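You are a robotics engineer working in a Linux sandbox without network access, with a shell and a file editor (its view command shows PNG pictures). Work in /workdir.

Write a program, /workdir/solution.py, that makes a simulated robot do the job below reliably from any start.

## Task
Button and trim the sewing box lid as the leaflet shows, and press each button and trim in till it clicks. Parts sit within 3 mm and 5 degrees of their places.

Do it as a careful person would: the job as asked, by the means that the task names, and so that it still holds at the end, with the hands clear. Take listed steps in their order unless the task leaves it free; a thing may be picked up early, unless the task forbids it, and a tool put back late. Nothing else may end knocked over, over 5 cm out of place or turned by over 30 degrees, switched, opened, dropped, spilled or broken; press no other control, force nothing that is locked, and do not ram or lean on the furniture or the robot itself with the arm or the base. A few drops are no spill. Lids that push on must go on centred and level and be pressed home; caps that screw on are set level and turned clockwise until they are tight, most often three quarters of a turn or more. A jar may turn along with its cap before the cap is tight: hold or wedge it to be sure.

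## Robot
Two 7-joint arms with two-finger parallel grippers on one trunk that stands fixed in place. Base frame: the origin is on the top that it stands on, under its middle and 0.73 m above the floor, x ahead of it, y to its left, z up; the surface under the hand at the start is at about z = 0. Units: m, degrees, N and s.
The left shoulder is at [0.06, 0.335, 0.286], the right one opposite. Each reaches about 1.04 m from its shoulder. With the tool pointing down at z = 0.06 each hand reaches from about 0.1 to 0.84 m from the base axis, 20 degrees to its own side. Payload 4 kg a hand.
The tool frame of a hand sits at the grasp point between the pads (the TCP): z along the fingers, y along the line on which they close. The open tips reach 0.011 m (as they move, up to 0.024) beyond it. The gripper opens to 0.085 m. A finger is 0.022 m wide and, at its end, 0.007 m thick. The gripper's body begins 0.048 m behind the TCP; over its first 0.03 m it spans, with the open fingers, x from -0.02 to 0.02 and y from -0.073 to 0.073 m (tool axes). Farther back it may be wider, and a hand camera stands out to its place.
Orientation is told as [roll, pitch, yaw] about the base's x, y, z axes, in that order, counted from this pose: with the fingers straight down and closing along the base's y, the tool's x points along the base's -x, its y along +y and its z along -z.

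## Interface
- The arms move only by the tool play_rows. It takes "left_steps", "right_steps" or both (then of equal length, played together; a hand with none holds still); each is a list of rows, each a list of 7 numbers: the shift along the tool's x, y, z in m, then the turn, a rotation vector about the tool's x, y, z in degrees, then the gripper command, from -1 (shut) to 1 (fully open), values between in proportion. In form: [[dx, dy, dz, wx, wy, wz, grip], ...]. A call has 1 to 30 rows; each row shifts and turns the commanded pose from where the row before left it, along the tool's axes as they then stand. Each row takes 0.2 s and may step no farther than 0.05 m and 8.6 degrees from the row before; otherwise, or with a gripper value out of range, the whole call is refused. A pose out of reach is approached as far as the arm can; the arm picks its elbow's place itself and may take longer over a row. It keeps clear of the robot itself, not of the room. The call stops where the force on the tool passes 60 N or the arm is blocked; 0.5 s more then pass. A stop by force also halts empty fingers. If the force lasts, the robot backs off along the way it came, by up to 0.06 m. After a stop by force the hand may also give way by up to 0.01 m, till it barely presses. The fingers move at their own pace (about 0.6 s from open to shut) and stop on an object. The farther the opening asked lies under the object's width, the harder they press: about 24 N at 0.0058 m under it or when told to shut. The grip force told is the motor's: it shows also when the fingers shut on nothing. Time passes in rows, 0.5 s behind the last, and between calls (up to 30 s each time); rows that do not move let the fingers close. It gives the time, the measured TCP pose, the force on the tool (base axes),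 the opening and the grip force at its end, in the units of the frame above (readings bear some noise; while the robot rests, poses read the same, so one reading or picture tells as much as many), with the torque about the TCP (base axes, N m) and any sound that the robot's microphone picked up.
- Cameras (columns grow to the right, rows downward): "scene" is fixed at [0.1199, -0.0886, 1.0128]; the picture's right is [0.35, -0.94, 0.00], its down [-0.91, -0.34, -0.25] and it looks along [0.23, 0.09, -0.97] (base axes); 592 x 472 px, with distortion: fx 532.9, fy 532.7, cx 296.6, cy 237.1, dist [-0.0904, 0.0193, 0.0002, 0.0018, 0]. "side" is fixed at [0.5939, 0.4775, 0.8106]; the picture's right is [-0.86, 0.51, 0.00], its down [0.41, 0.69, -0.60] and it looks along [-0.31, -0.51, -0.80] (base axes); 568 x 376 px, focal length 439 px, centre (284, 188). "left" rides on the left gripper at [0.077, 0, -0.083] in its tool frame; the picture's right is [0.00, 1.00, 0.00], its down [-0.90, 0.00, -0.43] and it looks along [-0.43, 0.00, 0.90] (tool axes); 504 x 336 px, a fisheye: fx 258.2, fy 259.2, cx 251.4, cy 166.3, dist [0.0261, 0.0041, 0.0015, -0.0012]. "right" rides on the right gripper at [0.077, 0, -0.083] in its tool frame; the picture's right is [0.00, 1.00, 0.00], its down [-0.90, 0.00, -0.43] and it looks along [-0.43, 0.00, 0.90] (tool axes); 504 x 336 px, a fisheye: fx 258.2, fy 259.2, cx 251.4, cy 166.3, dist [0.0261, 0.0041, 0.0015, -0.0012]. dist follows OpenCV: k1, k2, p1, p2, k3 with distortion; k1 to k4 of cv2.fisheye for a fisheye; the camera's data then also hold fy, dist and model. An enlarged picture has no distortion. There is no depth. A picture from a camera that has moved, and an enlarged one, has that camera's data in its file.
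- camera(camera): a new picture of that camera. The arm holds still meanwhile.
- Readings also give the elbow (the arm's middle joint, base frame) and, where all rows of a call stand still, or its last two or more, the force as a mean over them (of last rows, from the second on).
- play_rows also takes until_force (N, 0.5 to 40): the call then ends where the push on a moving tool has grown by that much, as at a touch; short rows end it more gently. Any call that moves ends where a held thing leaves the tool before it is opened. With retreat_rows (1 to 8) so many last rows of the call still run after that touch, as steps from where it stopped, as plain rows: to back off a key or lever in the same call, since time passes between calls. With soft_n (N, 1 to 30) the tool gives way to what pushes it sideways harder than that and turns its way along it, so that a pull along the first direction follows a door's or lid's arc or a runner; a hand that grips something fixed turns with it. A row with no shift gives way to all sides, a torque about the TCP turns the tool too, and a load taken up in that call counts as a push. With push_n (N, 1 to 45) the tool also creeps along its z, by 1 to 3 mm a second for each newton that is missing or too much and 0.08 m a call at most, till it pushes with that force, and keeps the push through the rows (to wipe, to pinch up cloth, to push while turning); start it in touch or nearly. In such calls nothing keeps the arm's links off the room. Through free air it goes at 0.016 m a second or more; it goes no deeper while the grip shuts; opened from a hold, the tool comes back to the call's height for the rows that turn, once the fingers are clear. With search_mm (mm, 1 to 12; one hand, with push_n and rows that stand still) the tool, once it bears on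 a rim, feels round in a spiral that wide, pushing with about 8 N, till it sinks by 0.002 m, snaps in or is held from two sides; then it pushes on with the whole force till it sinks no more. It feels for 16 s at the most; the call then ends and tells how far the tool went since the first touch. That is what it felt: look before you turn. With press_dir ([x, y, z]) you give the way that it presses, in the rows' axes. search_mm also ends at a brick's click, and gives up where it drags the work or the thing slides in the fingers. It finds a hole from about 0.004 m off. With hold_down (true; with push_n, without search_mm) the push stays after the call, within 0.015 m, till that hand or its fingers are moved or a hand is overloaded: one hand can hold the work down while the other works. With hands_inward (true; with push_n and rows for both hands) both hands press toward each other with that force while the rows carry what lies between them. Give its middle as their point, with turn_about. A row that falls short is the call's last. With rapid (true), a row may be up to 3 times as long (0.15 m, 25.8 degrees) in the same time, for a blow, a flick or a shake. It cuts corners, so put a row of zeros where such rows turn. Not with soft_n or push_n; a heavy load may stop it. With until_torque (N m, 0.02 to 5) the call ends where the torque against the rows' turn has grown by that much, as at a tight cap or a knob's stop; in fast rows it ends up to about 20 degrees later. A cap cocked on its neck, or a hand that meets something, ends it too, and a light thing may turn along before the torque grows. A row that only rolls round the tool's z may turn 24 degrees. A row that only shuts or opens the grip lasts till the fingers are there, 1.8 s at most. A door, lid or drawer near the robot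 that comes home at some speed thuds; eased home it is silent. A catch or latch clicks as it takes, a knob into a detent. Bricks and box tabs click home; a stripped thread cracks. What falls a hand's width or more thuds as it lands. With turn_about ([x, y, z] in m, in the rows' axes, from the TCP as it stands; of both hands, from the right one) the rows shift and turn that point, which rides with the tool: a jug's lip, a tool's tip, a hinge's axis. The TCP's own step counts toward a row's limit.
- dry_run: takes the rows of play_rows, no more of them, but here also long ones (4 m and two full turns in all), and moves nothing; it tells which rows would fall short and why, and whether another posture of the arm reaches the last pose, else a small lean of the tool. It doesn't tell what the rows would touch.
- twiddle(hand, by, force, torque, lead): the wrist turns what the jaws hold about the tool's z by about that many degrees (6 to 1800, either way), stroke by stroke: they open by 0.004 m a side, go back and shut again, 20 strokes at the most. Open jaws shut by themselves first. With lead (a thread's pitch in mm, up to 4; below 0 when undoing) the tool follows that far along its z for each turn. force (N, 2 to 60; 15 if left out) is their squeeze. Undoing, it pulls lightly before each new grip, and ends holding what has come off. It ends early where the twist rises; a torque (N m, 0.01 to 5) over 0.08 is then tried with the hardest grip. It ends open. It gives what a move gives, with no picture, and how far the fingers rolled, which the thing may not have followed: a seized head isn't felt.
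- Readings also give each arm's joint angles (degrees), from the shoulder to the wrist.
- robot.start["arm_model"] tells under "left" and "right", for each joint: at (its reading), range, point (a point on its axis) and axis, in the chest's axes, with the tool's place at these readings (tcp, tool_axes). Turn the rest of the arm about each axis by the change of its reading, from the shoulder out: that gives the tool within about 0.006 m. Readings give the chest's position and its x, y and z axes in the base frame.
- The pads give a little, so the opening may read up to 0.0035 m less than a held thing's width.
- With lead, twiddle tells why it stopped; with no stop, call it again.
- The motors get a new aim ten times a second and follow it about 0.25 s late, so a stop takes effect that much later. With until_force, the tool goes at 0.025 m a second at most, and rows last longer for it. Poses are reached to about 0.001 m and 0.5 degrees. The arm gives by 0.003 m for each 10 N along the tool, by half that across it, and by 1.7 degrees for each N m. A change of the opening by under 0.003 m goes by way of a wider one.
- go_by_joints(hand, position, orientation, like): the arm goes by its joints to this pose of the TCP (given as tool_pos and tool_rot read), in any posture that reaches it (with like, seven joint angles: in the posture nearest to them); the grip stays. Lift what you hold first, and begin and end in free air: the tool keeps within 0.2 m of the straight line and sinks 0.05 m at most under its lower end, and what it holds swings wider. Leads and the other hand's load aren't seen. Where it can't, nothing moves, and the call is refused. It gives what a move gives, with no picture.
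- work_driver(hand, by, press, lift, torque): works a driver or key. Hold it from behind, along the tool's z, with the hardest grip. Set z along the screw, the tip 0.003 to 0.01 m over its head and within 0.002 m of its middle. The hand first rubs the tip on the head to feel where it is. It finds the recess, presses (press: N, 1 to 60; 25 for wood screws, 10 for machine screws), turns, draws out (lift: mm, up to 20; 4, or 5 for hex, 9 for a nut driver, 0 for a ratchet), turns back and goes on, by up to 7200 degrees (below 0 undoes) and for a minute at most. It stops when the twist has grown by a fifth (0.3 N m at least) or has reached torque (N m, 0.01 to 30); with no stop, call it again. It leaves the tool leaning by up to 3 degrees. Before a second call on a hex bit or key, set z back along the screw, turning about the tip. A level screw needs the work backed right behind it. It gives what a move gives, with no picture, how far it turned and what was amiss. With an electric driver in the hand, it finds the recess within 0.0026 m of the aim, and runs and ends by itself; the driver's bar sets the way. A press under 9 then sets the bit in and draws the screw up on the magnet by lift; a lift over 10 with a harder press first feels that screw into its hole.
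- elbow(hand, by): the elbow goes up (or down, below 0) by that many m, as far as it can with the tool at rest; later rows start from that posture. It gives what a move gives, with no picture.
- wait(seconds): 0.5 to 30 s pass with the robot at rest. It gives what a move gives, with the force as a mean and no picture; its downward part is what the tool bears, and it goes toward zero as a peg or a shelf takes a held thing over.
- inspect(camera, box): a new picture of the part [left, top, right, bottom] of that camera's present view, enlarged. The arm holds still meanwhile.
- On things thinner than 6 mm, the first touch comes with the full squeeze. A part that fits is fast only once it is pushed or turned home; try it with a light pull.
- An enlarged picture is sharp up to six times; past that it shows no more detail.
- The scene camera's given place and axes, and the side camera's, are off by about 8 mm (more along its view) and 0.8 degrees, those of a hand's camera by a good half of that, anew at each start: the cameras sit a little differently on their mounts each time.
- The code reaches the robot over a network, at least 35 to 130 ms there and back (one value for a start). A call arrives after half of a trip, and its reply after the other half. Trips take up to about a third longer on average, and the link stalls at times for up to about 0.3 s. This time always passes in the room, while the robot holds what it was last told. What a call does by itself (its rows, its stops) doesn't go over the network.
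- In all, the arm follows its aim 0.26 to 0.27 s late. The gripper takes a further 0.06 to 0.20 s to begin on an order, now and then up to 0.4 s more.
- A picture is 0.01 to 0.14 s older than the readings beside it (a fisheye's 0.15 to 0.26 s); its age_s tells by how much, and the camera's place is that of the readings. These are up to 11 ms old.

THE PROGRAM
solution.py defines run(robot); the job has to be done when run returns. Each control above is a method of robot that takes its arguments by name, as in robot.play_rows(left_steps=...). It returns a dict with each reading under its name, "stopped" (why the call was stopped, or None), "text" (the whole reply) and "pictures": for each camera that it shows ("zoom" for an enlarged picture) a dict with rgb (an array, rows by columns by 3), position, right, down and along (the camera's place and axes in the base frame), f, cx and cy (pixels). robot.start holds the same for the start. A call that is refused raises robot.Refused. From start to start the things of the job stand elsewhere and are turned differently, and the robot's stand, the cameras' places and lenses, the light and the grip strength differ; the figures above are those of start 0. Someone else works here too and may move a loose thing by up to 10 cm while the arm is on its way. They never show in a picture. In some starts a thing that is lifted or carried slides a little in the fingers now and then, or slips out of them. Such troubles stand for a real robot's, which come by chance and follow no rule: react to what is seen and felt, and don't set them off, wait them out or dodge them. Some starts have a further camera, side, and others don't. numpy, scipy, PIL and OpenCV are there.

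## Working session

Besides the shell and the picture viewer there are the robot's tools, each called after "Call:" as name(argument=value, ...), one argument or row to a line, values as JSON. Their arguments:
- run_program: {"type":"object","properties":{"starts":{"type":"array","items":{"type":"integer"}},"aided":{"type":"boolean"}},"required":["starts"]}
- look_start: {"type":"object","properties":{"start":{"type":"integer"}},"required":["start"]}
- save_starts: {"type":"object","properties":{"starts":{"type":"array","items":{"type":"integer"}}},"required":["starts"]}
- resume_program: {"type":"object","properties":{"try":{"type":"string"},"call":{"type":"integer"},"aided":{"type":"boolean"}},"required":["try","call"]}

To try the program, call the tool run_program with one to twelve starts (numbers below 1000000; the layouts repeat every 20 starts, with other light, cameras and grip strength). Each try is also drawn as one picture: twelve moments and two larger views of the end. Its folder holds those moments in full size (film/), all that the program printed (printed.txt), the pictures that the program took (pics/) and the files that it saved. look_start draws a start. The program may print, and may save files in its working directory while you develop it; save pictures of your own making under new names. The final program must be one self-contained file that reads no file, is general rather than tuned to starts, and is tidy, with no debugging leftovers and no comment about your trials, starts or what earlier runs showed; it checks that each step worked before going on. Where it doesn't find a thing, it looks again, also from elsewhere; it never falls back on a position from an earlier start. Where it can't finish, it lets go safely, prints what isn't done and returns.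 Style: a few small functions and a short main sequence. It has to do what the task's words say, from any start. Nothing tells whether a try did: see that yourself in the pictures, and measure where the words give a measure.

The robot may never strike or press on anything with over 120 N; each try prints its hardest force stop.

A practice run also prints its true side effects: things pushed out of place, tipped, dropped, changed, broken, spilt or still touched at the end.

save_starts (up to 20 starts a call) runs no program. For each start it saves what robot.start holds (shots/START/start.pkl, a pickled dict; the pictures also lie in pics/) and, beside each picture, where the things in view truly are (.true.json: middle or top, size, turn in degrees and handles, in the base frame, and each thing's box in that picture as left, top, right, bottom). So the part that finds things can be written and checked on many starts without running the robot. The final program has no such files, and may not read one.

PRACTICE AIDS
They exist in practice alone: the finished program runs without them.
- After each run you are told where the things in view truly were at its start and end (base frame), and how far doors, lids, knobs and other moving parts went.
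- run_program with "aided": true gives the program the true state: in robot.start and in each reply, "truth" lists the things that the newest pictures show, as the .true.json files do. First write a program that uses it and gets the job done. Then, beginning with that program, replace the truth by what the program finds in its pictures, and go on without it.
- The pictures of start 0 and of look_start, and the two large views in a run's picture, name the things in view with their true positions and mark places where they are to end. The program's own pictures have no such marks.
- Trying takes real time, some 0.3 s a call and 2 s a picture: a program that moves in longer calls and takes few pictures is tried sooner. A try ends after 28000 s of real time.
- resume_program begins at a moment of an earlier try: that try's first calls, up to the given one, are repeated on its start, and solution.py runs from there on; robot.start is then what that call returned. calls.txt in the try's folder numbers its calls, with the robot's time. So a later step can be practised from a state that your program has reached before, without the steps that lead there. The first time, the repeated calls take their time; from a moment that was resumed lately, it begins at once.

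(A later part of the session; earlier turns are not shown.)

```bash
cd /workdir; cat src/a_*.py src/b_*.py src/c_*.py src/d_*.py
```

```text
"""Buttons and trims the sewing box lid in the leaflet's order.

Each part is found by colour, measured by its outline in three hand-camera
pictures, picked up, turned pins down if need be, set into its holes by feel
and pressed till it clicks. A step that fails is taken up from a fresh look.

Poses are 4 x 4 matrices in the base frame. A part's frame sits in the middle
of its underside, with z along its pins and, for a trim, x along its length.
"""
import itertools
from contextlib import suppress

import cv2
import numpy as np
from numpy.linalg import inv, norm
from scipy import ndimage
from scipy.optimize import least_squares
from scipy.signal import fftconvolve
from scipy.spatial import ConvexHull
from scipy.spatial.transform import Rotation

MM = 0.001
X, Y, Z = np.eye(3)
DOWN = np.diag([-1.0, 1.0, -1.0, 1.0])


class Setback(Exception):
    """A step did not work; the job goes on from a fresh look."""


class NotFound(Setback):
    """A closer look does not show the part."""


class Blocked(Setback):
    """An arm cannot get to a pose."""


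# ---------------------------------------------------------------- geometry

def unit(v):
    return v / np.maximum(norm(v, axis=-1, keepdims=True), 1e-12)


def angle(a, b):
    return np.degrees(np.arccos(np.clip(unit(a) @ unit(b), -1, 1)))


def shift(v):
    pose = np.eye(4)
    pose[:len(v), 3] = v
    return pose


def turn(degrees):
    """The rotation by a rotation vector in degrees."""
    pose = np.eye(4)
    pose[:3, :3] = cv2.Rodrigues(np.radians(degrees))[0]
    return pose


def swing(a, b):
    """The shortest rotation that takes direction a to b."""
    return turn(unit(np.cross(a, b)) * angle(a, b))


def about(point, rotation):
    return shift(point) @ rotation @ shift(-point)


def facing(point, eye):
    """A pose at the point whose z looks at the eye."""
    return shift(point) @ swing(Z, eye - point + 1e-6 * X)


def rotvec(pose):
    return Rotation.from_matrix(pose[:3, :3]).as_rotvec(degrees=True)


def roll_pitch_yaw(pose):
    yaw = yaw_of(pose[:, 0])
    rest = turn(-Z * yaw) @ pose
    return np.array([yaw_of([rest[1, 1], -rest[1, 2]]), yaw_of([rest[0, 0], -rest[2, 0]]), yaw])


def flat(x, y, yaw):
    return shift([x, y]) @ turn(Z * yaw)


def apply(pose, points):
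    return points @ pose[:3, :3].T + pose[:3, 3]


def heading(degrees):
    return turn(Z * degrees)[:3, 0]


def slant(azimuth, degrees):
    """The direction that leans by so many degrees from straight up toward the azimuth."""
    return turn(heading(azimuth + 90) * degrees)[:3, 2]


def yaw_of(direction):
    return np.degrees(np.arctan2(direction[1], direction[0]))


def grid(xs, ys, zs):
    """All combinations of coordinates given in mm, as points in m."""
    return np.array(list(itertools.product(xs, ys, zs)), float) * MM


def rings(profile, count):
    """Points on circles about z, each given as (radius, z) in mm."""
    around = np.linspace(0, 2 * np.pi, count, endpoint=False)
    return np.array([(r * np.cos(a), r * np.sin(a), z) for r, z in profile for a in around]) * MM


def cheapest_first(options):
    """The options whose cost, their first item, is finite."""
    return sorted((option for option in options if option[0] < np.inf), key=lambda option: option[0])


def solid(points):
    return np.unique(ConvexHull(points).equations.round(6), axis=0)


def clearance(points, solids):
    """How far the nearest of the points keeps from the convex solids."""
    return min((points @ s[:, :3].T + s[:, 3]).max(1).min() for s in solids)


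def is_hidden(point, eye, solids):
    return clearance(np.linspace(point, eye, 100), solids) < 8 * MM


# ---------------------------------------------------------------- the kit

FRAME = np.array([260, 190, 26]) * MM
PAD = np.array([206, 136, 34.5]) * MM
DIMPLE = 8 * MM  # how far the pad keeps from a seated button


class Kind:
    """A kind of part: a convex body, its pins, and marks whose outlines show in pictures."""

    def __init__(self, name, body, tips, marks):
        self.name, self.body, self.tips = name, body, tips
        self.size, self.extremes = np.ptp(body, axis=0), np.vstack([body, tips])
        self.is_button = len(tips) == 1
        self.least_match = 0.16 if self.is_button else 0.07
        pin = rings([(1.9, -tips[0, 2] / MM), (1.9, -2), (1, 0)], 8)
        self.marks = marks + [pin + tip for tip in tips]

    def middle(self, pose):
        return apply(pose, -Z * self.size[2] / 2)


def button(colour):
    profile = [(9.8, 0), (10.8, -1.2), (10.8, -9.3), (8.2, -11.6), (3.5, -13)]
    creases = [rings([(10.7, -1)], 32), rings([(10.6, -9.3)], 32)]
    return Kind(f"{colour} button", rings(profile, 32), grid([0], [0], [14]), creases)


def trim(name, half, pin, pitch):
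    faces = [grid([-half, half], [-7, 7], [z]) for z in (0, -10)]
    heads = [rings([(4.3, -10.2)], 12) + X * i * pitch * MM for i in (-5, 0, 5)]
    return Kind(f"{name} trim", np.vstack(faces), grid([-pin, pin], [0], [9]), faces + heads)


YELLOW, CREAM = button("yellow"), button("cream")
LONG, SHORT = trim("long", 123, 92, 11.58), trim("short", 73.8, 50, 11.08)


class Seat:
    """The place of one part, in the lid's frame."""

    def __init__(self, kind, x, y, yaw=0):
        self.kind, self.done = kind, False
        self.pose = shift(np.array([x, y, 28 if kind.is_button else 26]) * MM) @ turn(Z * yaw) @ DOWN
        self.holes = apply(self.pose, kind.tips * [1, 1, 0])

    def covers(self, points, margin):
        return (abs(apply(inv(self.pose), points)) < self.kind.size / 2 + margin)[..., :2].all(-1)


def lid_heights(seats, points, margin):
    """How high the lid, with the parts that are in it, stands within the margin of points given in its frame."""
    on_pad, on_frame = ((abs(points[:, :2]) < size / 2 + margin).all(1) for size in (PAD[:2], FRAME[:2]))
    heights = np.select([on_pad, on_frame], [PAD[2], FRAME[2]])
    for seat in seats if on_frame.any() else ():
        if seat.kind.is_button:
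            heights[seat.covers(points, DIMPLE - margin)] = seat.pose[2, 3]
        if seat.done:
            heights[seat.covers(points, margin)] = seat.pose[2, 3] + seat.kind.size[2]
    return heights


def leaflet_steps():
    """Yellow buttons in the inner eyelets, cream ones in the corners, then the long and the short trims."""
    return [[Seat(YELLOW, x, y) for x, y in ((0, -42), (0, 42), (-35, 0), (35, 0))],
            [Seat(CREAM, x, y) for x in (-70, 70) for y in (-42, 42)],
            [Seat(LONG, 0, y) for y in (-83, 83)],
            [Seat(SHORT, x, 0, 90) for x in (-118, 118)]]


# ---------------------------------------------------------------- pictures

def shades(rgb):
    """Log brightness and the log ratios R/G and G/B, which shadows leave as they are."""
    r, g, b = cv2.split(np.log(cv2.GaussianBlur(np.float32(rgb), (0, 0), 1) + 3))
    return np.dstack([(r + g) / 2, r - g, g - b])


def ramp(image, zero, one):
    return np.float32(np.clip((image - zero) / (one - zero), 0, 1))


class Picture:
    def __init__(self, data):
        self.rgb = data["rgb"]
        self.pose = shift(data["position"])
        self.pose[:3, :3] = np.column_stack([data["right"], data["down"], data["along"]])
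        self.focal = np.array([data["f"], data.get("fy", data["f"])])
        self.centre = np.array([data["cx"], data["cy"]]) - 0.5
        self.model, self.dist = data.get("model"), data.get("dist")
        tints, self.cast = shades(self.rgb[::3, ::3]).reshape(-1, 3) * [0, 1, 1], np.zeros(3)
        for spread in (0.2, 0.12, 0.08):
            self.cast = np.median([self.cast, *tints[norm(tints - self.cast, axis=1) < spread][::5]], 0)

    @property
    def eye(self):
        return self.pose[:3, 3]

    def project(self, points):
        q = (points - self.eye) @ self.pose[:3, :3]
        xy = q[..., :2] / np.maximum(q[..., 2:], 1e-3)
        r = np.maximum(norm(xy, axis=-1, keepdims=True), 1e-9)
        if self.model:
            t = np.arctan(r) if self.model == "fisheye" else r
            xy = xy * t / r * (1 + self.dist[0] * t ** 2 + self.dist[1] * t ** 4)
        return xy * self.focal + self.centre


class Camera:
    """Whoever knows better where the camera is corrects view.pose; enlarged pictures follow it."""

    def __init__(self, robot, name):
        self.robot, self.name = robot, name
        self.view = Picture(robot.camera(camera=name)["pictures"][name])
        self.casts = [self.view.cast]

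    def zoom(self, point, radius):
        """An enlarged picture of what lies within radius of the point."""
        rim = apply(facing(point, self.view.eye), rings([(radius / MM, 0)], 16))
        pixels = np.clip(self.view.project(rim), 0, self.view.rgb.shape[1::-1])
        if np.ptp(pixels, axis=0).min() < 12:
            raise Setback(f"the {self.name} camera does not see that place")
        box = [int(v) for v in (*pixels.min(0), *pixels.max(0))]
        picture = Picture(self.robot.inspect(camera=self.name, box=box)["pictures"]["zoom"])
        self.casts.append(picture.cast)
        usual = np.median(self.casts, 0)  # a picture with little grey in it misjudges its colour cast
        picture.pose, picture.cast = self.view.pose, np.clip(picture.cast, usual - 0.05, usual + 0.05)
        return picture


class Patch:
    """A square of a picture, redrawn true to scale in the xy plane of a pose."""

    def __init__(self, picture, pose, reach, step):
        self.eye, self.pose, self.step, self.middle = picture.eye, pose, step, round(reach / step)
        self.points = self.place(np.dstack(np.meshgrid(*[np.arange(2 * self.middle + 1)] * 2)))
        pixels = np.float32(picture.project(self.points))
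        self.seen = ((pixels > 0) & (pixels + 1 < picture.rgb.shape[1::-1])).all(-1)
        rgb = cv2.remap(np.float32(picture.rgb), pixels, None, cv2.INTER_LINEAR, None, cv2.BORDER_REPLICATE)
        self.light, self.red, self.yellow = cv2.split(np.float32(shades(rgb) - picture.cast))

    def place(self, pixels):
        return ((pixels - self.middle) * self.step) @ self.pose[:3, :2].T + self.pose[:3, 3]

    def pixels(self, points):
        eye, points = apply(inv(self.pose), self.eye), apply(inv(self.pose), points)
        return (eye + (points - eye) * eye[2] / (eye[2] - points[..., 2:]))[..., :2] / self.step + self.middle

    def disc(self, radius):
        ticks = np.arange(-int(radius / self.step), int(radius / self.step) + 1)
        return np.uint8(np.hypot(ticks, ticks[:, None]) < radius / self.step)

    def spots(self, mask, radius):
        """For each pixel, how well the mask there makes a lone disc, up to 1."""
        inner, outer = self.disc(radius), self.disc(1.5 * radius)
        within, around = (cv2.filter2D(np.float32(mask * self.seen), -1, np.float32(d)) for d in (inner, outer))
        return within / inner.sum() - (around - within) / (outer.sum() - inner.sum())

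    def peak(self, image):
        weights = np.maximum(image - 0.7 * image.max(), 0) + 1e-12
        return np.tensordot(weights, self.points) / weights.sum()

    def rectangles(self, mask):
        """Pose, length, width and filled share of the rectangle round each region."""
        for contour in cv2.findContours(np.uint8(mask & self.seen), cv2.RETR_EXTERNAL, cv2.CHAIN_APPROX_SIMPLE)[0]:
            middle, (a, b), yaw = cv2.minAreaRect(contour)
            if min(a, b) > 3:
                pose = shift(self.place(np.array(middle))) @ turn(Z * (yaw + 90 * (b > a)))
                yield pose, max(a, b) * self.step, min(a, b) * self.step, cv2.contourArea(contour) / (a * b)

    def edges(self):
        """Complex numbers: up to 1 in size on any clear edge, at twice the angle of its normal."""
        slopes = [weight * (cv2.Sobel(channel, cv2.CV_32F, 1, 0) + 1j * cv2.Sobel(channel, cv2.CV_32F, 0, 1))
                  for weight, channel in ((1, self.light), (4, self.red), (4, self.yellow))]
        strongest = ndimage.maximum_filter(sum(abs(s) ** 2 for s in slopes), 7)
        return sum(s ** 2 for s in slopes) / (strongest + 0.1) * self.seen

    def circles(self, radius):
        """For each pixel, how clearly an edge runs round it at that radius."""
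        ticks = np.arange(-int(1.3 * radius / self.step), int(1.3 * radius / self.step) + 1)
        offsets = ticks + 1j * ticks[:, None]
        ring = np.exp(-(abs(offsets) - radius / self.step) ** 2 / 1.5)
        return fftconvolve(self.edges(), ring / ring.sum() * np.exp(-2j * np.angle(offsets)), "same").real


# ---------------------------------------------------------------- the lid in pictures

def find_pad(picture, around):
    """A rough pose of the lid, from its teal pad."""
    patch = Patch(picture, shift([*around[:2], 30 * MM]), 0.5, 1.5 * MM)
    teal = cv2.morphologyEx(cv2.medianBlur(np.uint8(patch.red < -0.35), 5), cv2.MORPH_CLOSE, patch.disc(14 * MM))
    for pose, length, width, filled in patch.rectangles(teal):
        if abs(length - PAD[0]) < 18 * MM and abs(width - PAD[1]) < 14 * MM and filled > 0.75:
            return flat(*pose[:2, 3], yaw_of(pose[:, 0]) % 180)
    raise Setback("the lid is not in view")


def find_holes(picture, lid, seats):
    """Each open hole as its place on the lid and its line of sight in the camera's axes."""
    for seat in seats:
        radius = 7.5 * MM if seat.kind.is_button else 3.6 * MM
        for hole in seat.holes:
            patch = Patch(picture, lid @ shift(hole), radius + 6 * MM, 0.3 * MM)
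            brass, dark = ramp(patch.red, -0.5, -0.1), ramp(np.median(patch.light) - patch.light, 0.05, 0.35)
            score = patch.spots(brass if seat.kind.is_button else dark, radius)
            found = patch.peak(score)
            if score.max() > 0.55 and norm(found - patch.pose[:3, 3]) < 6 * MM:
                yield hole, apply(inv(picture.pose), found)


def fit_lid(pictures, around, seats):
    """The lid's pose and, from several pictures, the error of their camera's mount."""
    rough = [find_pad(picture, around) for picture in pictures]
    found = [(p.pose, *hole) for p, lid in zip(pictures, rough) for hole in find_holes(p, lid, seats)]
    if len(found) < max(2 * len(pictures), 2):
        raise Setback("the lid's holes are not in view")
    cameras, holes, sights = map(np.array, zip(*found))

    def poses(x):
        return rough[-1] @ flat(x[0] * MM, x[1] * MM, x[2]), shift(x[3:6] * MM) @ turn(x[6:])

    def misses(x):
        lid, error = poses(x)
        seen = ((inv(cameras @ error) @ lid) @ np.c_[holes, np.ones(len(holes))][..., None])[:, :3, 0]
        return np.r_[np.cross(seen, unit(sights)).ravel() / MM, x[3:] * (0.01 if len(pictures) > 1 else 1000)]

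    fit = least_squares(misses, np.zeros(9), loss="soft_l1", f_scale=0.2)
    if np.median(abs(fit.fun[:-6])) > 0.5:
        raise Setback("the lid's holes do not agree")
    return poses(fit.x)


def find_leaflet(picture, lid):
    """The leaflet's stand, its neighbour and the wall as solids, from the two big drawings of the lid."""
    patch = Patch(picture, shift([*lid[:2, 3], 60 * MM]), 0.6, 2 * MM)
    drawings = [(length * width, pose[:3, 3]) for pose, length, width, _ in patch.rectangles(patch.red < -0.25)
                if 0.07 < length < 0.17 and width > 0.025]
    for (_, a), (_, b) in itertools.combinations(sorted(drawings, key=lambda drawing: -drawing[0]), 2):
        if abs(norm(b - a) - 0.152) < 0.012:
            right, left = sorted([a, b], key=lambda middle: middle[1])
            stand = flat(*right[:2], yaw_of(left - right) - 87.5) @ shift([-35 * MM, 125 * MM])
            shapes = [np.vstack([grid([0, 193], ends, [0]), grid([152], ends, [267])])
                      for ends in ([-213, 213], [420, 900])] + [grid([215, 400], [-900, 900], [0, 900])]
            return [solid(apply(stand, shape)) for shape in shapes]
    raise Setback("the leaflet is not in view")
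```

```bash
cd /workdir; cat src/e_*.py src/f_*.py
```

```text
# ---------------------------------------------------------------- parts in pictures

def greyness(patch):
    return ramp(np.hypot(patch.red - 0.03, patch.yellow - 0.04), 0.2, 0.13) * patch.seen


def coloured(patch, kind):
    """From 0 to 1, how well each pixel has the colour of that kind of part."""
    if kind is YELLOW:
        return ramp(patch.yellow - patch.red, 0.2, 0.35) * ramp(patch.red, 0, 0.1)
    if kind is CREAM:
        return greyness(patch)
    vivid = ramp(patch.red + patch.yellow / 2, 0.5, 0.72)
    under_glare = 0.6 * ramp(patch.red - patch.yellow / 2, 0.15, 0.23)
    return np.maximum(vivid, under_glare) * ramp(patch.yellow - patch.red / 4, -0.03, 0.03)


def button_sightings(patch, kind):
    """For each pixel, how much a disc of the button's colour, or else its round outline, is centred there."""
    mask = coloured(patch, kind)
    outlines = 1.5 * patch.circles(10.7 * MM) * ndimage.uniform_filter(mask, round(14 * MM / patch.step))
    if kind is CREAM:  # a little lighter and warmer than the grey table round it
        tone, blur = patch.light + 2 * (patch.red + patch.yellow), 15 * MM / patch.step
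        table = ndimage.gaussian_filter(tone * mask, blur) / (ndimage.gaussian_filter(mask, blur) + 1e-6)
        mask = mask * ramp(tone - table, 0.03, 0.2)
    return np.maximum(patch.spots(mask, 10.5 * MM), outlines), np.zeros(mask.shape)


def trim_sightings(patch, kind):
    """For each pixel, how well a bar of the trim's size is centred there, and at which yaw."""
    def moved(image, distance, axis):
        return np.roll(image, round(distance / patch.step), axis)

    mask, length, scores = coloured(patch, kind) * patch.seen, kind.size[0], []
    for yaw in range(0, 180, 2):
        upright = cv2.getRotationMatrix2D((patch.middle, patch.middle), yaw, 1)
        band = cv2.blur(cv2.warpAffine(mask, upright, mask.shape), [round(s * MM / patch.step) | 1 for s in (24, 7)])
        flanks = [moved(band, side * 14 * MM, 0) for side in (-1, 1)]
        ridge = band - 0.65 * np.minimum(*flanks) - 0.35 * np.maximum(*flanks)
        along = [moved(ridge, d, 1) for d in np.linspace(-1, 1, 9) * (length / 2 - 12 * MM)]
        beyond = [moved(ridge, side * (length / 2 + 14 * MM), 1) for side in (-1, 1)]
        score = np.mean(along, 0) - np.std(along, 0) - np.max(beyond, 0).clip(0)
        scores.append(cv2.warpAffine(score, upright, mask.shape, flags=cv2.WARP_INVERSE_MAP))
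    return np.max(scores, 0), 2.0 * np.argmax(scores, 0)


def sightings(picture, kind, around, reach):
    """(score, rough pose of its middle) for whatever looks like such a part, the best first."""
    patch = Patch(picture, shift(around), reach + kind.size[0] / 2, 1 * MM if kind.is_button else 1.5 * MM)
    scores, yaws = (button_sightings if kind.is_button else trim_sightings)(patch, kind)
    found = []
    while scores.max() > 0.3:
        best = np.unravel_index(scores.argmax(), scores.shape)
        found.append((scores[best], shift(patch.points[best]) @ turn(Z * yaws[best]) @ DOWN))
        scores[(abs(apply(inv(found[-1][1]), patch.points)) < kind.size / 2 + 6 * MM).all(-1)] = 0
    return found


class Outline:
    """The edges in one picture, to be matched with a part's outline."""

    def __init__(self, picture, kind, middle):
        self.kind = kind
        self.patch = Patch(picture, facing(middle, picture.eye), kind.size[0] / 2 + 35 * MM,
                           0.3 * MM if kind.is_button else 0.45 * MM)
        self.edges, self.colour = self.patch.edges(), ramp(coloured(self.patch, kind), -0.3, 0.6)

    def trace(self, corners):
        """Points round a convex shape's silhouette, their pixels and their outward normals."""
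        corners = corners[cv2.convexHull(np.float32(self.patch.pixels(corners)), returnPoints=False)[:, 0]]
        following = np.roll(corners, -1, 0)
        sides = (self.patch.pixels(following) - self.patch.pixels(corners)) @ [1, 1j]
        counts = np.r_[0, np.cumsum((abs(sides) * self.patch.step / (2 * MM)) ** 0.7)]
        side, share = np.divmod(np.interp(np.arange(0.5, counts[-1]), counts, range(len(counts))), 1)
        side = side.astype(int)
        points = corners[side] + (following - corners)[side] * share[:, None]
        return points, self.patch.pixels(points) @ [1, 1j], -1j * sides[side] / abs(sides[side])

    def visible(self, pose):
        """The traces of the body and of the marks that it does not hide."""
        traces = [self.trace(apply(pose, self.kind.body))]
        _, rim, outward = traces[0]
        from_below = (self.patch.eye - pose[:3, 3]) @ pose[:3, 2] > 0
        for mark in self.kind.marks:
            trace = self.trace(apply(pose, mark))
            outside = ((trace[1][:, None] - rim) / outward).real.max(1)
            shown = (abs(outside) if from_below == (mark[0, 2] > -5 * MM) else outside) > 2
            traces.append([part[shown] for part in trace])
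        return *map(np.concatenate, zip(*traces)), len(rim)

    def match(self, pose, reach):
        """For each outline point: how a twist moves it, how far off its edge is and how clear that is."""
        def read(image, pixels):
            return ndimage.map_coordinates(image, [pixels.imag, pixels.real], order=1)

        points, pixels, normals, rim = self.visible(pose)
        offsets = np.linspace(-2, 2, 25) * reach
        probes = pixels[:, None] + normals[:, None] * offsets / self.patch.step
        clear = (read(self.edges, probes) / normals[:, None] ** 2).real * np.exp(-(offsets / reach) ** 2 / 2)
        clear[:rim] *= read(self.colour, (probes - 3 * normals[:, None])[:rim])
        across = np.array([(self.patch.pixels(points + axis * self.patch.step) @ [1, 1j] - pixels) / normals
                           for axis in (X, Y, Z)]).real.T
        moves = np.c_[across, np.cross(points - self.kind.middle(pose), across)]
        return moves, offsets[clear.argmax(1)], clear.max(1).clip(0)


def refine(outlines, pose, reaches):
    """Draws the pose to the edges near its outlines; returns how well they match, and the pose."""
    kind = outlines[0].kind
    for reach in np.array(reaches) * MM:
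        moves, offsets, clear = map(np.concatenate, zip(*(outline.match(pose, reach) for outline in outlines)))
        twist = np.zeros(6)
        for _ in range(3):
            weighted = moves.T * clear / (1 + ((offsets - moves @ twist) * 2 / reach) ** 2)
            twist = np.linalg.solve(weighted @ moves + np.diag([0.1] * 3 + [1e-5] * 3), weighted @ offsets)
        pose = shift(twist[:3]) @ about(kind.middle(pose), turn(np.degrees(twist[3:]))) @ pose
    match = (clear - 0.25).sum() * MM / kind.size[:2].sum() / len(outlines)
    pierces_table = apply(pose, kind.extremes)[:, 2].min() < -3.5 * MM
    return match - pierces_table * kind.least_match, pose


def ways_to_lie(kind, finely):
    """Turns and shifts of a part about its middle."""
    if kind.is_button:
        return [turn(heading(azimuth) * lean) for lean in range(0, 181, 45)
                for azimuth in range(0, 360, 45 if lean % 180 else 360)]
    if finely:
        return [shift(X * along * MM) @ turn(X * roll) for along in range(-12, 13, 6) for roll in range(0, 360, 45)]
    return [turn(Y * pitch) @ turn(X * roll) for pitch in range(-27, 28, 9) for roll in range(0, 360, 90)]


def fit_part(pictures, kind, sighting):
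    """The best match and its pose, of all ways to lie along the first picture's line of sight."""
    eye, middle = pictures[0].eye, sighting[:3, 3]
    outlines = [Outline(picture, kind, middle) for picture in pictures]
    underside = shift(Z * kind.size[2] / 2)
    seeds = [shift((eye - middle) * (z - middle[2]) / (eye - middle)[2]) @ sighting for z in np.arange(7, 58, 8) * MM]
    for finely in (False, True):
        fits = [(0, seed @ way @ underside) for seed in seeds for way in ways_to_lie(kind, finely)]
        for reaches, kept in (((4, 3, 2), 14), ((2, 1.5, 1, 1, 0.7), 4), ((0.7, 0.5, 0.5, 0.5, 0.4), 2)):
            fits = sorted((refine(outlines, pose, reaches) for _, pose in fits), key=lambda fit: -fit[0])[:kept]
        seeds = [pose @ inv(underside) for _, pose in fits]
    return fits[0]


# ---------------------------------------------------------------- arms

SHOULDER = np.array([0.06, 0.335, 0.286])
UPPER_ARM, FOREARM, WRIST = 0.4208, 0.3143, 0.3095
FULL_OPENING = 85 * MM
TIP = 24 * MM  # how far the fingertips reach beyond the TCP
CRUISE = 0.33  # a height at which the hand clears the leaflets
PARKED = np.array([-40, 5, 0, 100, 0, 75])
FINGERTIP = grid(np.linspace(-11, 11, 5), [0, 7], [24, 20])
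FINGER = np.vstack([
    FINGERTIP, grid([-11, 0, 11], [0, 7], range(16, -9, -4)),
    grid([-8, 0, 8], [13], [17, 5, -7]), grid([-17, 0, 17], [0, 15, 31], [-16, -30])])
HAND_BODY = np.vstack([
    grid([-20, 0, 20], [-68, -45, 45, 68], [-55, -76]),
    grid([-55, -40], [-16, 0, 16], [-78, -98, -117]),
    grid([66], [-16, 16], [-90]), grid([89], [-16, 0, 16], [-80]), grid([99], [-16, 0, 16], [-102]),
    grid([50, 80], [-45, 0, 45], [-138, -160]),
    rings([(39, z) for z in range(-98, -220, -30)] + [(48, z) for z in range(-240, -350, -35)], 12)])
TRUNK = [solid(rings([(50, 0), (50, 60)], 12)),
         solid(grid([-120, 80], [-29, 29], [82, 108])),
         solid(np.vstack([grid([-20, 20], [-20, 20], [60]), grid([-140, -80], [-20, 20], [700])])),
         *(solid(rings([(55, 0), (55, 340)], 12) + SHOULDER * [1, side, 0]) for side in (1, -1))]


def finger_points(opening):
    one = FINGER + Y * opening / 2
    return np.vstack([one, one * [1, -1, 1]])


class Arm:
    """One arm with its gripper and camera."""

    def __init__(self, robot, name, obstacles):
        self.robot, self.name, self.obstacles = robot, name, obstacles
        self.mirror = np.diag([1.0, 1.0 if name == "left" else -1.0, 1.0, 1.0])
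        self.opening = FULL_OPENING
        self.kind, self.hold = None, None  # what it holds, and that part's pose in the tool frame
        self.sounds = ""
        self.rest()
        self.camera = Camera(robot, name)
        self.mount = inv(self.pose) @ self.camera.view.pose

    def read(self, reply):
        name = self.name
        self.pose = shift(reply[f"{name}_tool_pos"])
        self.pose[:3, :3] = Rotation.from_euler("xyz", reply[f"{name}_tool_rot"], degrees=True).as_matrix()
        self.pose = self.pose @ DOWN
        self.joints = np.array(reply[f"{name}_joint angles"])
        self.width = reply[f"{name}_gripper_width"]
        self.sounds += str(reply.get("heard", ""))
        if self.kind and self.width < 1.5 * MM:
            lost, self.kind = self.kind, None
            raise Setback(f"the {lost.name} slipped out of the fingers")
        return reply["stopped"]

    def rest(self):
        self.read(self.robot.wait(seconds=0.5))

    def posture(self, pose):
        """Joint angles for the pose with the elbow up, or None if out of reach."""
        pose = self.mirror @ pose @ self.mirror
        wrist = apply(pose, -WRIST * Z) - SHOULDER
        span = norm(wrist)
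        if not 0.27 < span < 0.715:
            return None
        azimuth = np.degrees(np.arctan2(wrist[1], wrist[0]))
        lift = np.degrees(np.arccos((UPPER_ARM ** 2 + span ** 2 - FOREARM ** 2) / (2 * UPPER_ARM * span)))
        bend = np.degrees(np.arccos((span ** 2 - UPPER_ARM ** 2 - FOREARM ** 2) / (2 * UPPER_ARM * FOREARM)))
        lean = angle(wrist, Z) - lift
        hand = (turn(Z * azimuth) @ turn(Y * (lean + bend))).T @ pose
        roll = (np.degrees(np.arctan2(hand[1, 2], hand[0, 2])) + 180) % 360 - 180
        if abs(roll) > 125:
            roll -= 180 * np.sign(roll)
        hand = turn(-Z * roll) @ hand
        pitch = np.degrees(np.arctan2(hand[0, 2], hand[2, 2]))
        spin = np.degrees(np.arctan2(-hand[1, 0], -hand[1, 1]))
        if abs(azimuth) > 110 or abs(pitch) > 110 or abs(spin) > 165:
            return None
        return np.array([-azimuth, lean, 0, bend, roll, pitch, spin])

    def pose_at(self, joints):
        a, b, c, d, e, f, g = joints
        chain = (shift(SHOULDER) @ turn(-Z * a) @ turn(Y * b) @ turn(Z * c) @ shift(UPPER_ARM * Z) @ turn(Y * d)
                 @ turn(Z * e) @ shift(FOREARM * Z) @ turn(Y * f) @ turn(Z * (g - 180)) @ shift(WRIST * Z))
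        return self.mirror @ chain @ self.mirror

    def effort(self, *poses):
        """Degrees that the busiest joint turns on the way to any of the poses."""
        return max(np.inf if q is None else abs(q - self.joints).max() for q in map(self.posture, poses))

    def room(self, pose):
        """Free space round the hand and its load, above all that lies on the table."""
        load = [apply(self.hold, self.kind.extremes)] if self.kind else []
        points = apply(pose, np.vstack([HAND_BODY, finger_points(self.width), *load]))
        return min(clearance(points, self.obstacles), points[:, 2].min() - 45 * MM)

    def is_clear(self, start, goal):
        ends = min(self.room(self.pose_at(start)), self.room(self.pose_at(goal)), 25 * MM)
        return all(self.room(self.pose_at(q)) > ends - 4 * MM for q in np.linspace(start, goal, 25))

    def by_joints(self, joints):
        """Goes to the posture; a wide swing that the robot refuses is made in two halves."""
        pose, halfway = self.pose_at(joints), (self.joints + joints) / 2
        angles = roll_pitch_yaw(pose @ DOWN)
        try:
            stopped = self.read(self.robot.go_by_joints(
                hand=self.name, position=pose[:3, 3].tolist(), orientation=angles.tolist(), like=joints.tolist()))
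        except self.robot.Refused as refusal:
            if abs(joints - self.joints).max() < 60:
                raise Blocked(str(refusal)) from refusal
            self.by_joints(halfway)
            self.by_joints(joints)
        else:
            if stopped:
                raise Blocked(stopped)

    def travel(self, pose):
        """Goes to the pose through free air, by way of higher places if need be."""
        def detours(end):
            inward = X * (np.clip(end[0, 3], 0.22, 0.42) - end[0, 3])
            steps = (0.05 * Z, 0.05 * Z + inward, (CRUISE - end[2, 3]) * Z)
            return [[]] + [[shift(step) @ end] for step in steps]

        routes = [a + b + [pose] for a in detours(self.pose) for b in detours(pose)]
        for route in sorted(routes, key=len):
            postures = [self.joints] + [self.posture(p) for p in route]
            if all(q is not None for q in postures) and all(map(self.is_clear, postures, postures[1:])):
                for joints in postures[1:]:
                    self.by_joints(joints)
                return
        raise Blocked("there is no free way")

    @property
    def is_parked(self):
        return np.abs(PARKED - self.joints[:6]).max() < 20

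    def park(self):
        if not self.is_parked:
            self.travel(self.pose_at([*PARKED, np.clip(self.joints[6], -60, 60)]))

    @property
    def grip_order(self):
        return float(min(2 * self.opening / FULL_OPENING - 1, 1))

    def play(self, steps, **options):
        rows = [[*map(float, step), self.grip_order] for step in steps]
        return self.read(self.robot.play_rows(**{f"{self.name}_steps": rows}, **options))

    def line(self, pose, step=20 * MM, **options):
        """Moves straight to the pose; returns why it stopped early, if it did."""
        change = inv(self.pose) @ pose
        way, spin = change[:3, 3], rotvec(change)
        count = int(min(max(norm(way) / step, norm(spin) / 6), 27)) + 1
        steps = [[*apply(turn(-spin * i / count), way / count), *(spin / count)] for i in range(count)]
        return self.play(steps + [[0] * 6] * 2, **options)

    def check_reach(self, pose):
        """Asks the robot whether the straight way to the pose is within reach and clear of its own body."""
        change = inv(self.pose) @ pose
        row = [*change[:3, 3].tolist(), *rotvec(change).tolist(), self.grip_order]
        if "every row is in reach" not in self.robot.dry_run(**{f"{self.name}_steps": [row]})["text"]:
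            raise Blocked("the place is out of reach")

    def settle(self, pose, **options):
        """Moves straight to the pose and corrects what the arm misses."""
        for _ in range(4):
            stopped = self.line(pose, **options)
            if stopped or norm((self.pose - pose)[:3, 3]) < 0.7 * MM:
                return stopped
        return None

    def rise(self, height=105 * MM):
        if self.pose[2, 3] < height:
            self.line(shift(Z * (height - self.pose[2, 3])) @ self.pose, step=10 * MM)

    def jaws(self, opening):
        self.opening = opening
        self.play([[0] * 6])

    @property
    def eye(self):
        return apply(self.pose, self.mount[:3, 3])

    def zoom(self, point, radius):
        self.rest()
        self.camera.view.pose = self.pose @ self.mount
        return self.camera.zoom(point, radius)

    def viewpoints(self, point, radius, direction, distance, yaws=range(0, 360, 15)):
        """Poses, as upright as can be, from which the camera sees the point past the fingers."""
        spread = min(np.degrees(np.arctan(radius / distance)), 23)
        for yaw in yaws:
            upright = turn(Z * yaw) @ DOWN
            x, y, z = sight = apply(upright.T, -direction)
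            ahead = np.clip(np.degrees(np.arctan2(-x, z)), spread - 10.5, 35.5 - spread)
            aside = np.clip(np.degrees(np.arcsin(y)), spread - 40, 40 - spread)
            attitude = upright @ swing(apply(turn(-Y * ahead) @ turn(-X * aside), Z), sight)
            pose = shift(point + direction * distance) @ attitude @ shift(-self.mount[:3, 3])
            if self.posture(pose) is not None and self.room(pose) > 25 * MM:
                yield pose

    def look(self, point, radius, direction=Z, distances=(0.3, 0.36, 0.42), **options):
        """A picture of the point from the given direction, or None if the arm can't get there."""
        for distance in distances:
            if is_hidden(point, point + direction * distance, self.obstacles):
                break
            for pose in sorted(self.viewpoints(point, radius, direction, distance, **options), key=self.effort)[:3]:
                with suppress(Blocked):
                    self.travel(pose)
                    return self.zoom(point, radius)
        return None
```

```bash
cd /workdir; cat src/g_*.py src/m_*.py
```

```text
# ---------------------------------------------------------------- looking about

class Bench:
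    """The robot and what it knows of its workplace."""

    def __init__(self, robot, seats):
        self.seats, self.lid, self.obstacles = seats, None, list(TRUNK)
        self.arms = [Arm(robot, name, self.obstacles) for name in ("left", "right")]
        self.scene = Camera(robot, "scene")
        self.false_leads = []  # places where a closer look showed no part
        self.misses = []  # pairs of a part's pose and a pose that was aimed at in vain

    def other(self, arm):
        return self.arms[arm is self.arms[0]]

    def open_seats(self):
        return [seat for seat in self.seats if not seat.done]

    def misses_at(self, part):
        return sum(norm((miss - part)[:2, 3]) < 40 * MM for miss, _ in self.misses)

    def arms_for(self, point):
        """The arms, first the one that works best at the point."""
        return sorted(self.arms, key=lambda arm: abs(norm((point - apply(arm.mirror, SHOULDER))[:2]) - 0.42))

    def look_down(self, point, radius, distances):
        """The arm that gets a picture of the point from above, and that picture; the other arm makes way."""
        for arm in self.arms_for(point):
            self.other(arm).park()
            picture = arm.look(point, radius, distances=distances)
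            if picture:
                return arm, picture
        raise NotFound("no hand gets a view of that place")

    def park(self):
        for arm in self.arms:
            with suppress(Blocked):
                arm.park()

    def scene_views(self):
        self.park()
        for place in grid([360], [-100, -350, 150], [20]):
            yield self.scene.zoom(place, 0.32), place, 0.32

    def hand_views(self):
        for y, x in itertools.product(range(400, -700, -200), (160, 340, 520)):
            place = np.array([x, y, 20]) * MM
            with suppress(Setback):
                yield self.look_down(place, 0.22, (0.42, 0.36))[1], place, 0.14

    def seek_lid(self):
        for picture, place, _ in itertools.chain(self.scene_views(), self.hand_views()):
            with suppress(Setback):
                return find_pad(picture, place)
        raise Setback("the lid is nowhere to be seen")

    def seek_leaflet(self):
        """Adds the leaflet to the obstacles; returns the arm that saw it, and the picture."""
        for arm, aside, lean in itertools.product(reversed(self.arms), (-0.06, 0.1, -0.2), (30, 15)):
            self.other(arm).park()
            picture = arm.look(self.lid[:3, 3] + [0.2, aside, 0.06], 0.25, slant(180, lean), (0.45, 0.52))
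            if picture:
                with suppress(Setback):
                    self.obstacles += find_leaflet(picture, self.lid)
                    return arm, picture
        raise Setback("the leaflet is nowhere to be seen")

    def get_ready(self):
        """Finds the lid and the leaflet, and sets all cameras right on the lid."""
        for arm in self.arms:
            arm.rise(CRUISE)
        self.lid = self.seek_lid()
        scout, leaflet = self.seek_leaflet()
        viewpoint = scout.pose
        for arm in (scout, self.other(scout)):
            self.measure_lid(arm, calibrate=True)
        leaflet.pose = viewpoint @ scout.mount
        with suppress(Setback):
            self.obstacles[:] = TRUNK + find_leaflet(leaflet, self.lid)
        self.park()
        with suppress(Setback):
            seen = find_pad(self.scene.zoom(self.lid[:3, 3], 0.22), self.lid[:3, 3])
            self.scene.view.pose = self.lid @ inv(seen) @ self.scene.view.pose

    def measure_lid(self, arm, calibrate=False):
        """Measures the lid's pose with an empty hand; to calibrate, also where that hand's camera sits."""
        side = arm.mirror[1, 1]
        for attempt in range(3):
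            views = [(slant(120 * attempt, 10 * attempt), range(0, 360, 15))]
            if calibrate:
                views = [(slant(azimuth * side, lean), np.array([-15, 0, 15]) + yaw * side) for azimuth, lean, yaw in
                         ((0, 0, 0), (90, 18, 0), (200, 18, 90), (270, 18, 180), (90, 15, 180))]
            self.other(arm).park()
            middle = self.lid[:3, 3] + 27 * MM * Z
            pictures = [arm.look(middle, 0.16, direction, (0.36 - 0.09 * (i % 2), 0.32, 0.41), yaws=yaws)
                        for i, (direction, yaws) in enumerate(views)]
            with suppress(Setback):
                self.lid, error = fit_lid([p for p in pictures if p], middle, self.open_seats())
                arm.mount = arm.mount @ error
                return
            self.lid = self.seek_lid()
        raise Setback("the lid cannot be measured")

    def check_lid(self):
        with suppress(Setback):
            self.measure_lid(self.arms_for(self.lid[:3, 3])[0])

    def sees_hole(self, arm, seat):
        """Whether the seat's hole that is nearest to the arm's camera is where it should be."""
        hole = min(apply(self.lid, seat.holes), key=lambda place: norm(place - arm.eye))
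        picture = arm.zoom(hole, 30 * MM)
        seen = [apply(picture.pose, sight) for _, sight in find_holes(picture, self.lid, [seat])]
        return any(norm(place - hole) < 1.8 * MM for place in seen)

    def loose_parts(self, kind, picture, around, reach):
        """Sightings other than drawings, fingers and seated parts; eyelets, false leads and far ones count less."""
        found = []
        screens = self.obstacles + [solid(apply(arm.pose, finger_points(arm.width))) for arm in self.arms]
        for score, pose in sightings(picture, kind, around, reach):
            place = pose[:3, 3]
            sight = apply(inv(self.lid), place + (picture.eye - place) * 14 * MM / (picture.eye - place)[2])
            seats = [seat for seat in self.seats if seat.covers(sight, 2 * MM)]
            is_seated = any(seat.done and seat.kind.is_button == kind.is_button and
                            (kind.is_button or abs(inv(self.lid @ seat.pose) @ pose)[0, 0] > 0.99) for seat in seats)
            doubts = sum(norm((place - lead)[:2]) < 25 * MM for lead in self.false_leads)
            doubts += kind is YELLOW and any(seats)
            if not is_seated and not is_hidden(place, picture.eye, screens):
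                found.append((score - 0.12 * doubts - 0.4 * max(norm(sight) - 0.35, 0), pose))
        return found

    def survey(self, kind):
        """Places where such parts seem to lie, the likeliest first."""
        self.check_lid()
        leads, places = [], []
        for views in (self.scene_views(), self.hand_views()):
            leads += [(score, pose[:3, 3]) for view in views for score, pose in self.loose_parts(kind, *view)]
            leads.sort(key=lambda lead: -lead[0])
            if leads and leads[0][0] > (0.5 if kind.is_button else 0.35) + 0.03 * len(self.false_leads):
                break
        for score, place in leads:
            if score > leads[0][0] - 0.2 and all(norm(place - known) > 20 * MM for known in places):
                places.append(place)
        return places

    def spot(self, kind, place):
        """The arm that looks down on the part at or near the place, its picture, and the sighting."""
        for _ in range(3):
            place = np.array([*place[:2], 20 * MM])
            arm, overview = self.look_down(place, 0.13 + kind.size[0] / 6, (0.3 + kind.size[0] / 4, 0.42))
            found = self.loose_parts(kind, overview, place, 0.12)
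            if not found:
                raise NotFound(f"there is no {kind.name} at that place")
            _, sighting = max(found, key=lambda f: f[0] - 3 * norm(f[1][:3, 3] - place))
            if norm(sighting[:3, 3] - place) < 30 * MM:
                break
            place = sighting[:3, 3]
        return arm, overview, sighting

    def examine(self, kind, place):
        """The pose of the part at or near the place, and the ground round it."""
        arm, overview, sighting = self.spot(kind, place)
        place, radius = sighting[:3, 3], kind.size[0] / 2 + 25 * MM
        pictures, taken = [arm.zoom(place, radius)], []
        first = yaw_of(-place if kind.is_button else sighting[:, 0]) + 20 * (len(self.false_leads) % 3)
        for lean, aside in itertools.product((32, 20), (90, -90, 45, -45, 135, -135, 0)):
            direction = slant(first + aside, lean)
            if len(taken) < 2 and all(angle(direction, d) > 35 for d in taken):
                picture = arm.look(place, radius, direction, np.array([0.24, 0.3, 0.38]) + kind.size[0] / 3)
                if picture:
                    pictures.append(picture)
                    taken.append(direction)
        match, pose = fit_part(pictures, kind, sighting)
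        if not taken or match < kind.least_match or any(seat.done for seat in self.seats_holding(kind, pose)):
            raise NotFound(f"what lies there is no loose {kind.name}")
        return levelled(kind, pose), Ground(overview, place, apply(pose, kind.body))

    def seats_holding(self, kind, pose):
        """The seat, if any, whose holes have all the pins of a part in this pose."""
        tips = apply(inv(self.lid) @ pose, kind.tips)
        return [seat for seat in self.seats
                if norm(tips[:, None] - apply(seat.pose, seat.kind.tips), axis=-1).min(1).max() < 4.5 * MM]


def levelled(kind, pose):
    """The pose with its y level, and without a lean that is too small to be told from noise."""
    if kind.is_button:
        axis = min([pose[:3, 2], Z, -Z], key=lambda a: angle(a, pose[:3, 2]) + 4.5 * any(a[:2]))
        attitude = turn(Z * yaw_of(axis)) @ turn(Y * angle(axis, Z))
    else:
        roll = (np.degrees(np.arctan2(pose[2, 1], pose[2, 2])) + 45) % 90 - 45
        attitude = shift(-pose[:3, 3]) @ pose @ turn(-X * roll * (abs(roll) < 12))
    return shift(kind.middle(pose)) @ attitude @ shift(Z * kind.size[2] / 2)


class Ground:
    """How high things may stand round a place, judged by their colours from above."""

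    def __init__(self, picture, place, ignored=None):
        self.patch = patch = Patch(picture, shift([*place[:2], 12 * MM]), 0.2, 1 * MM)
        wood = np.hypot(patch.red - 0.23, patch.yellow - 0.33) < 0.12
        heights = np.select([~patch.seen, greyness(patch) > 0.5, wood], [36, 0, 20], 36).astype(np.uint8)
        heights[cv2.dilate(np.uint8(button_sightings(patch, CREAM)[0] > 0.55), patch.disc(10 * MM)) > 0] = 36
        if ignored is not None:
            outline = cv2.convexHull(np.int32(patch.pixels(ignored).round()))
            cv2.polylines(cv2.fillConvexPoly(heights, outline, 0), [outline], True, 0, 4)
        heights = cv2.dilate(cv2.medianBlur(heights, 5), patch.disc(2.5 * MM))
        self.chances = {top * MM: ndimage.gaussian_filter(np.float32(heights == top), 3) for top in (20, 36)}

    def risk(self, points):
        """About the depth in cm to which the points may dip into things."""
        columns, rows = ((points - self.patch.pose[:3, 3])[:, :2] / self.patch.step + self.patch.middle).T
        depths = sum(ndimage.map_coordinates(chance, [rows, columns], order=1, cval=0.5) * (top - points[:, 2]).clip(0)
                     for top, chance in self.chances.items())
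        return np.sort(depths)[-6:].mean() / (10 * MM)


# ---------------------------------------------------------------- the job

def fit(bench, kind, place):
    """Takes the part at or near the place, turns it pins down, puts it in and presses it home."""
    for _ in range(6):
        part, ground = bench.examine(kind, place)
        for seat in bench.seats_holding(kind, part):
            if seat.kind is kind:
                return press_home(bench, go_over(bench, seat), seat)
        missed_twice = bench.misses_at(part) % 3 == 2
        arm = None if missed_twice else pick(bench, kind, part, ground)
        if arm is None:
            place = drag(bench, kind, part, ground)
            continue
        if lean_of(arm.hold) > (125 if kind.is_button else MAX_LEAN):
            arm = hand_over(bench, arm)
        if lean_of(arm.hold) < MAX_LEAN:
            return press_home(bench, arm, insert(bench, arm))
        place = lay_down(bench, arm)
    raise Setback(f"the {kind.name} cannot be taken the right way up")


def do_step(bench, step):
    """Fits all parts of one step of the leaflet."""
    kind, places, setbacks = step[0].kind, [], 0
    bench.false_leads, bench.misses = [], []
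    while wanted := sum(not seat.done for seat in step):
        places = places or bench.survey(kind)[:wanted + len(bench.false_leads) // 2]
        if not places or setbacks > 24:
            raise Setback(f"no further {kind.name} could be fitted")
        place = places.pop(0)
        try:
            fit(bench, kind, place)
        except Setback as setback:
            print(f"Looking again: {setback}.")
            setbacks += 1
            free_hands(bench)
            if isinstance(setback, NotFound) or setbacks % 5 == 0:
                bench.false_leads.append(place)
            else:
                places = [apply(arm.pose, TIP * Z) for arm in bench.arms if not arm.is_parked][:1]
                bench.check_lid()


def run(robot):
    steps = leaflet_steps()
    bench = Bench(robot, [seat for step in steps for seat in step])
    try:
        bench.get_ready()
        for step in steps:
            do_step(bench, step)
    except (Setback, robot.Refused) as trouble:
        print(f"Stopped: {trouble}.")
        free_hands(bench)
    bench.park()
    missing = [seat.kind.name for seat in bench.open_seats()]
    print(f"Not done: {', '.join(missing)}." if missing else "All buttons and trims are pressed home.")
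```

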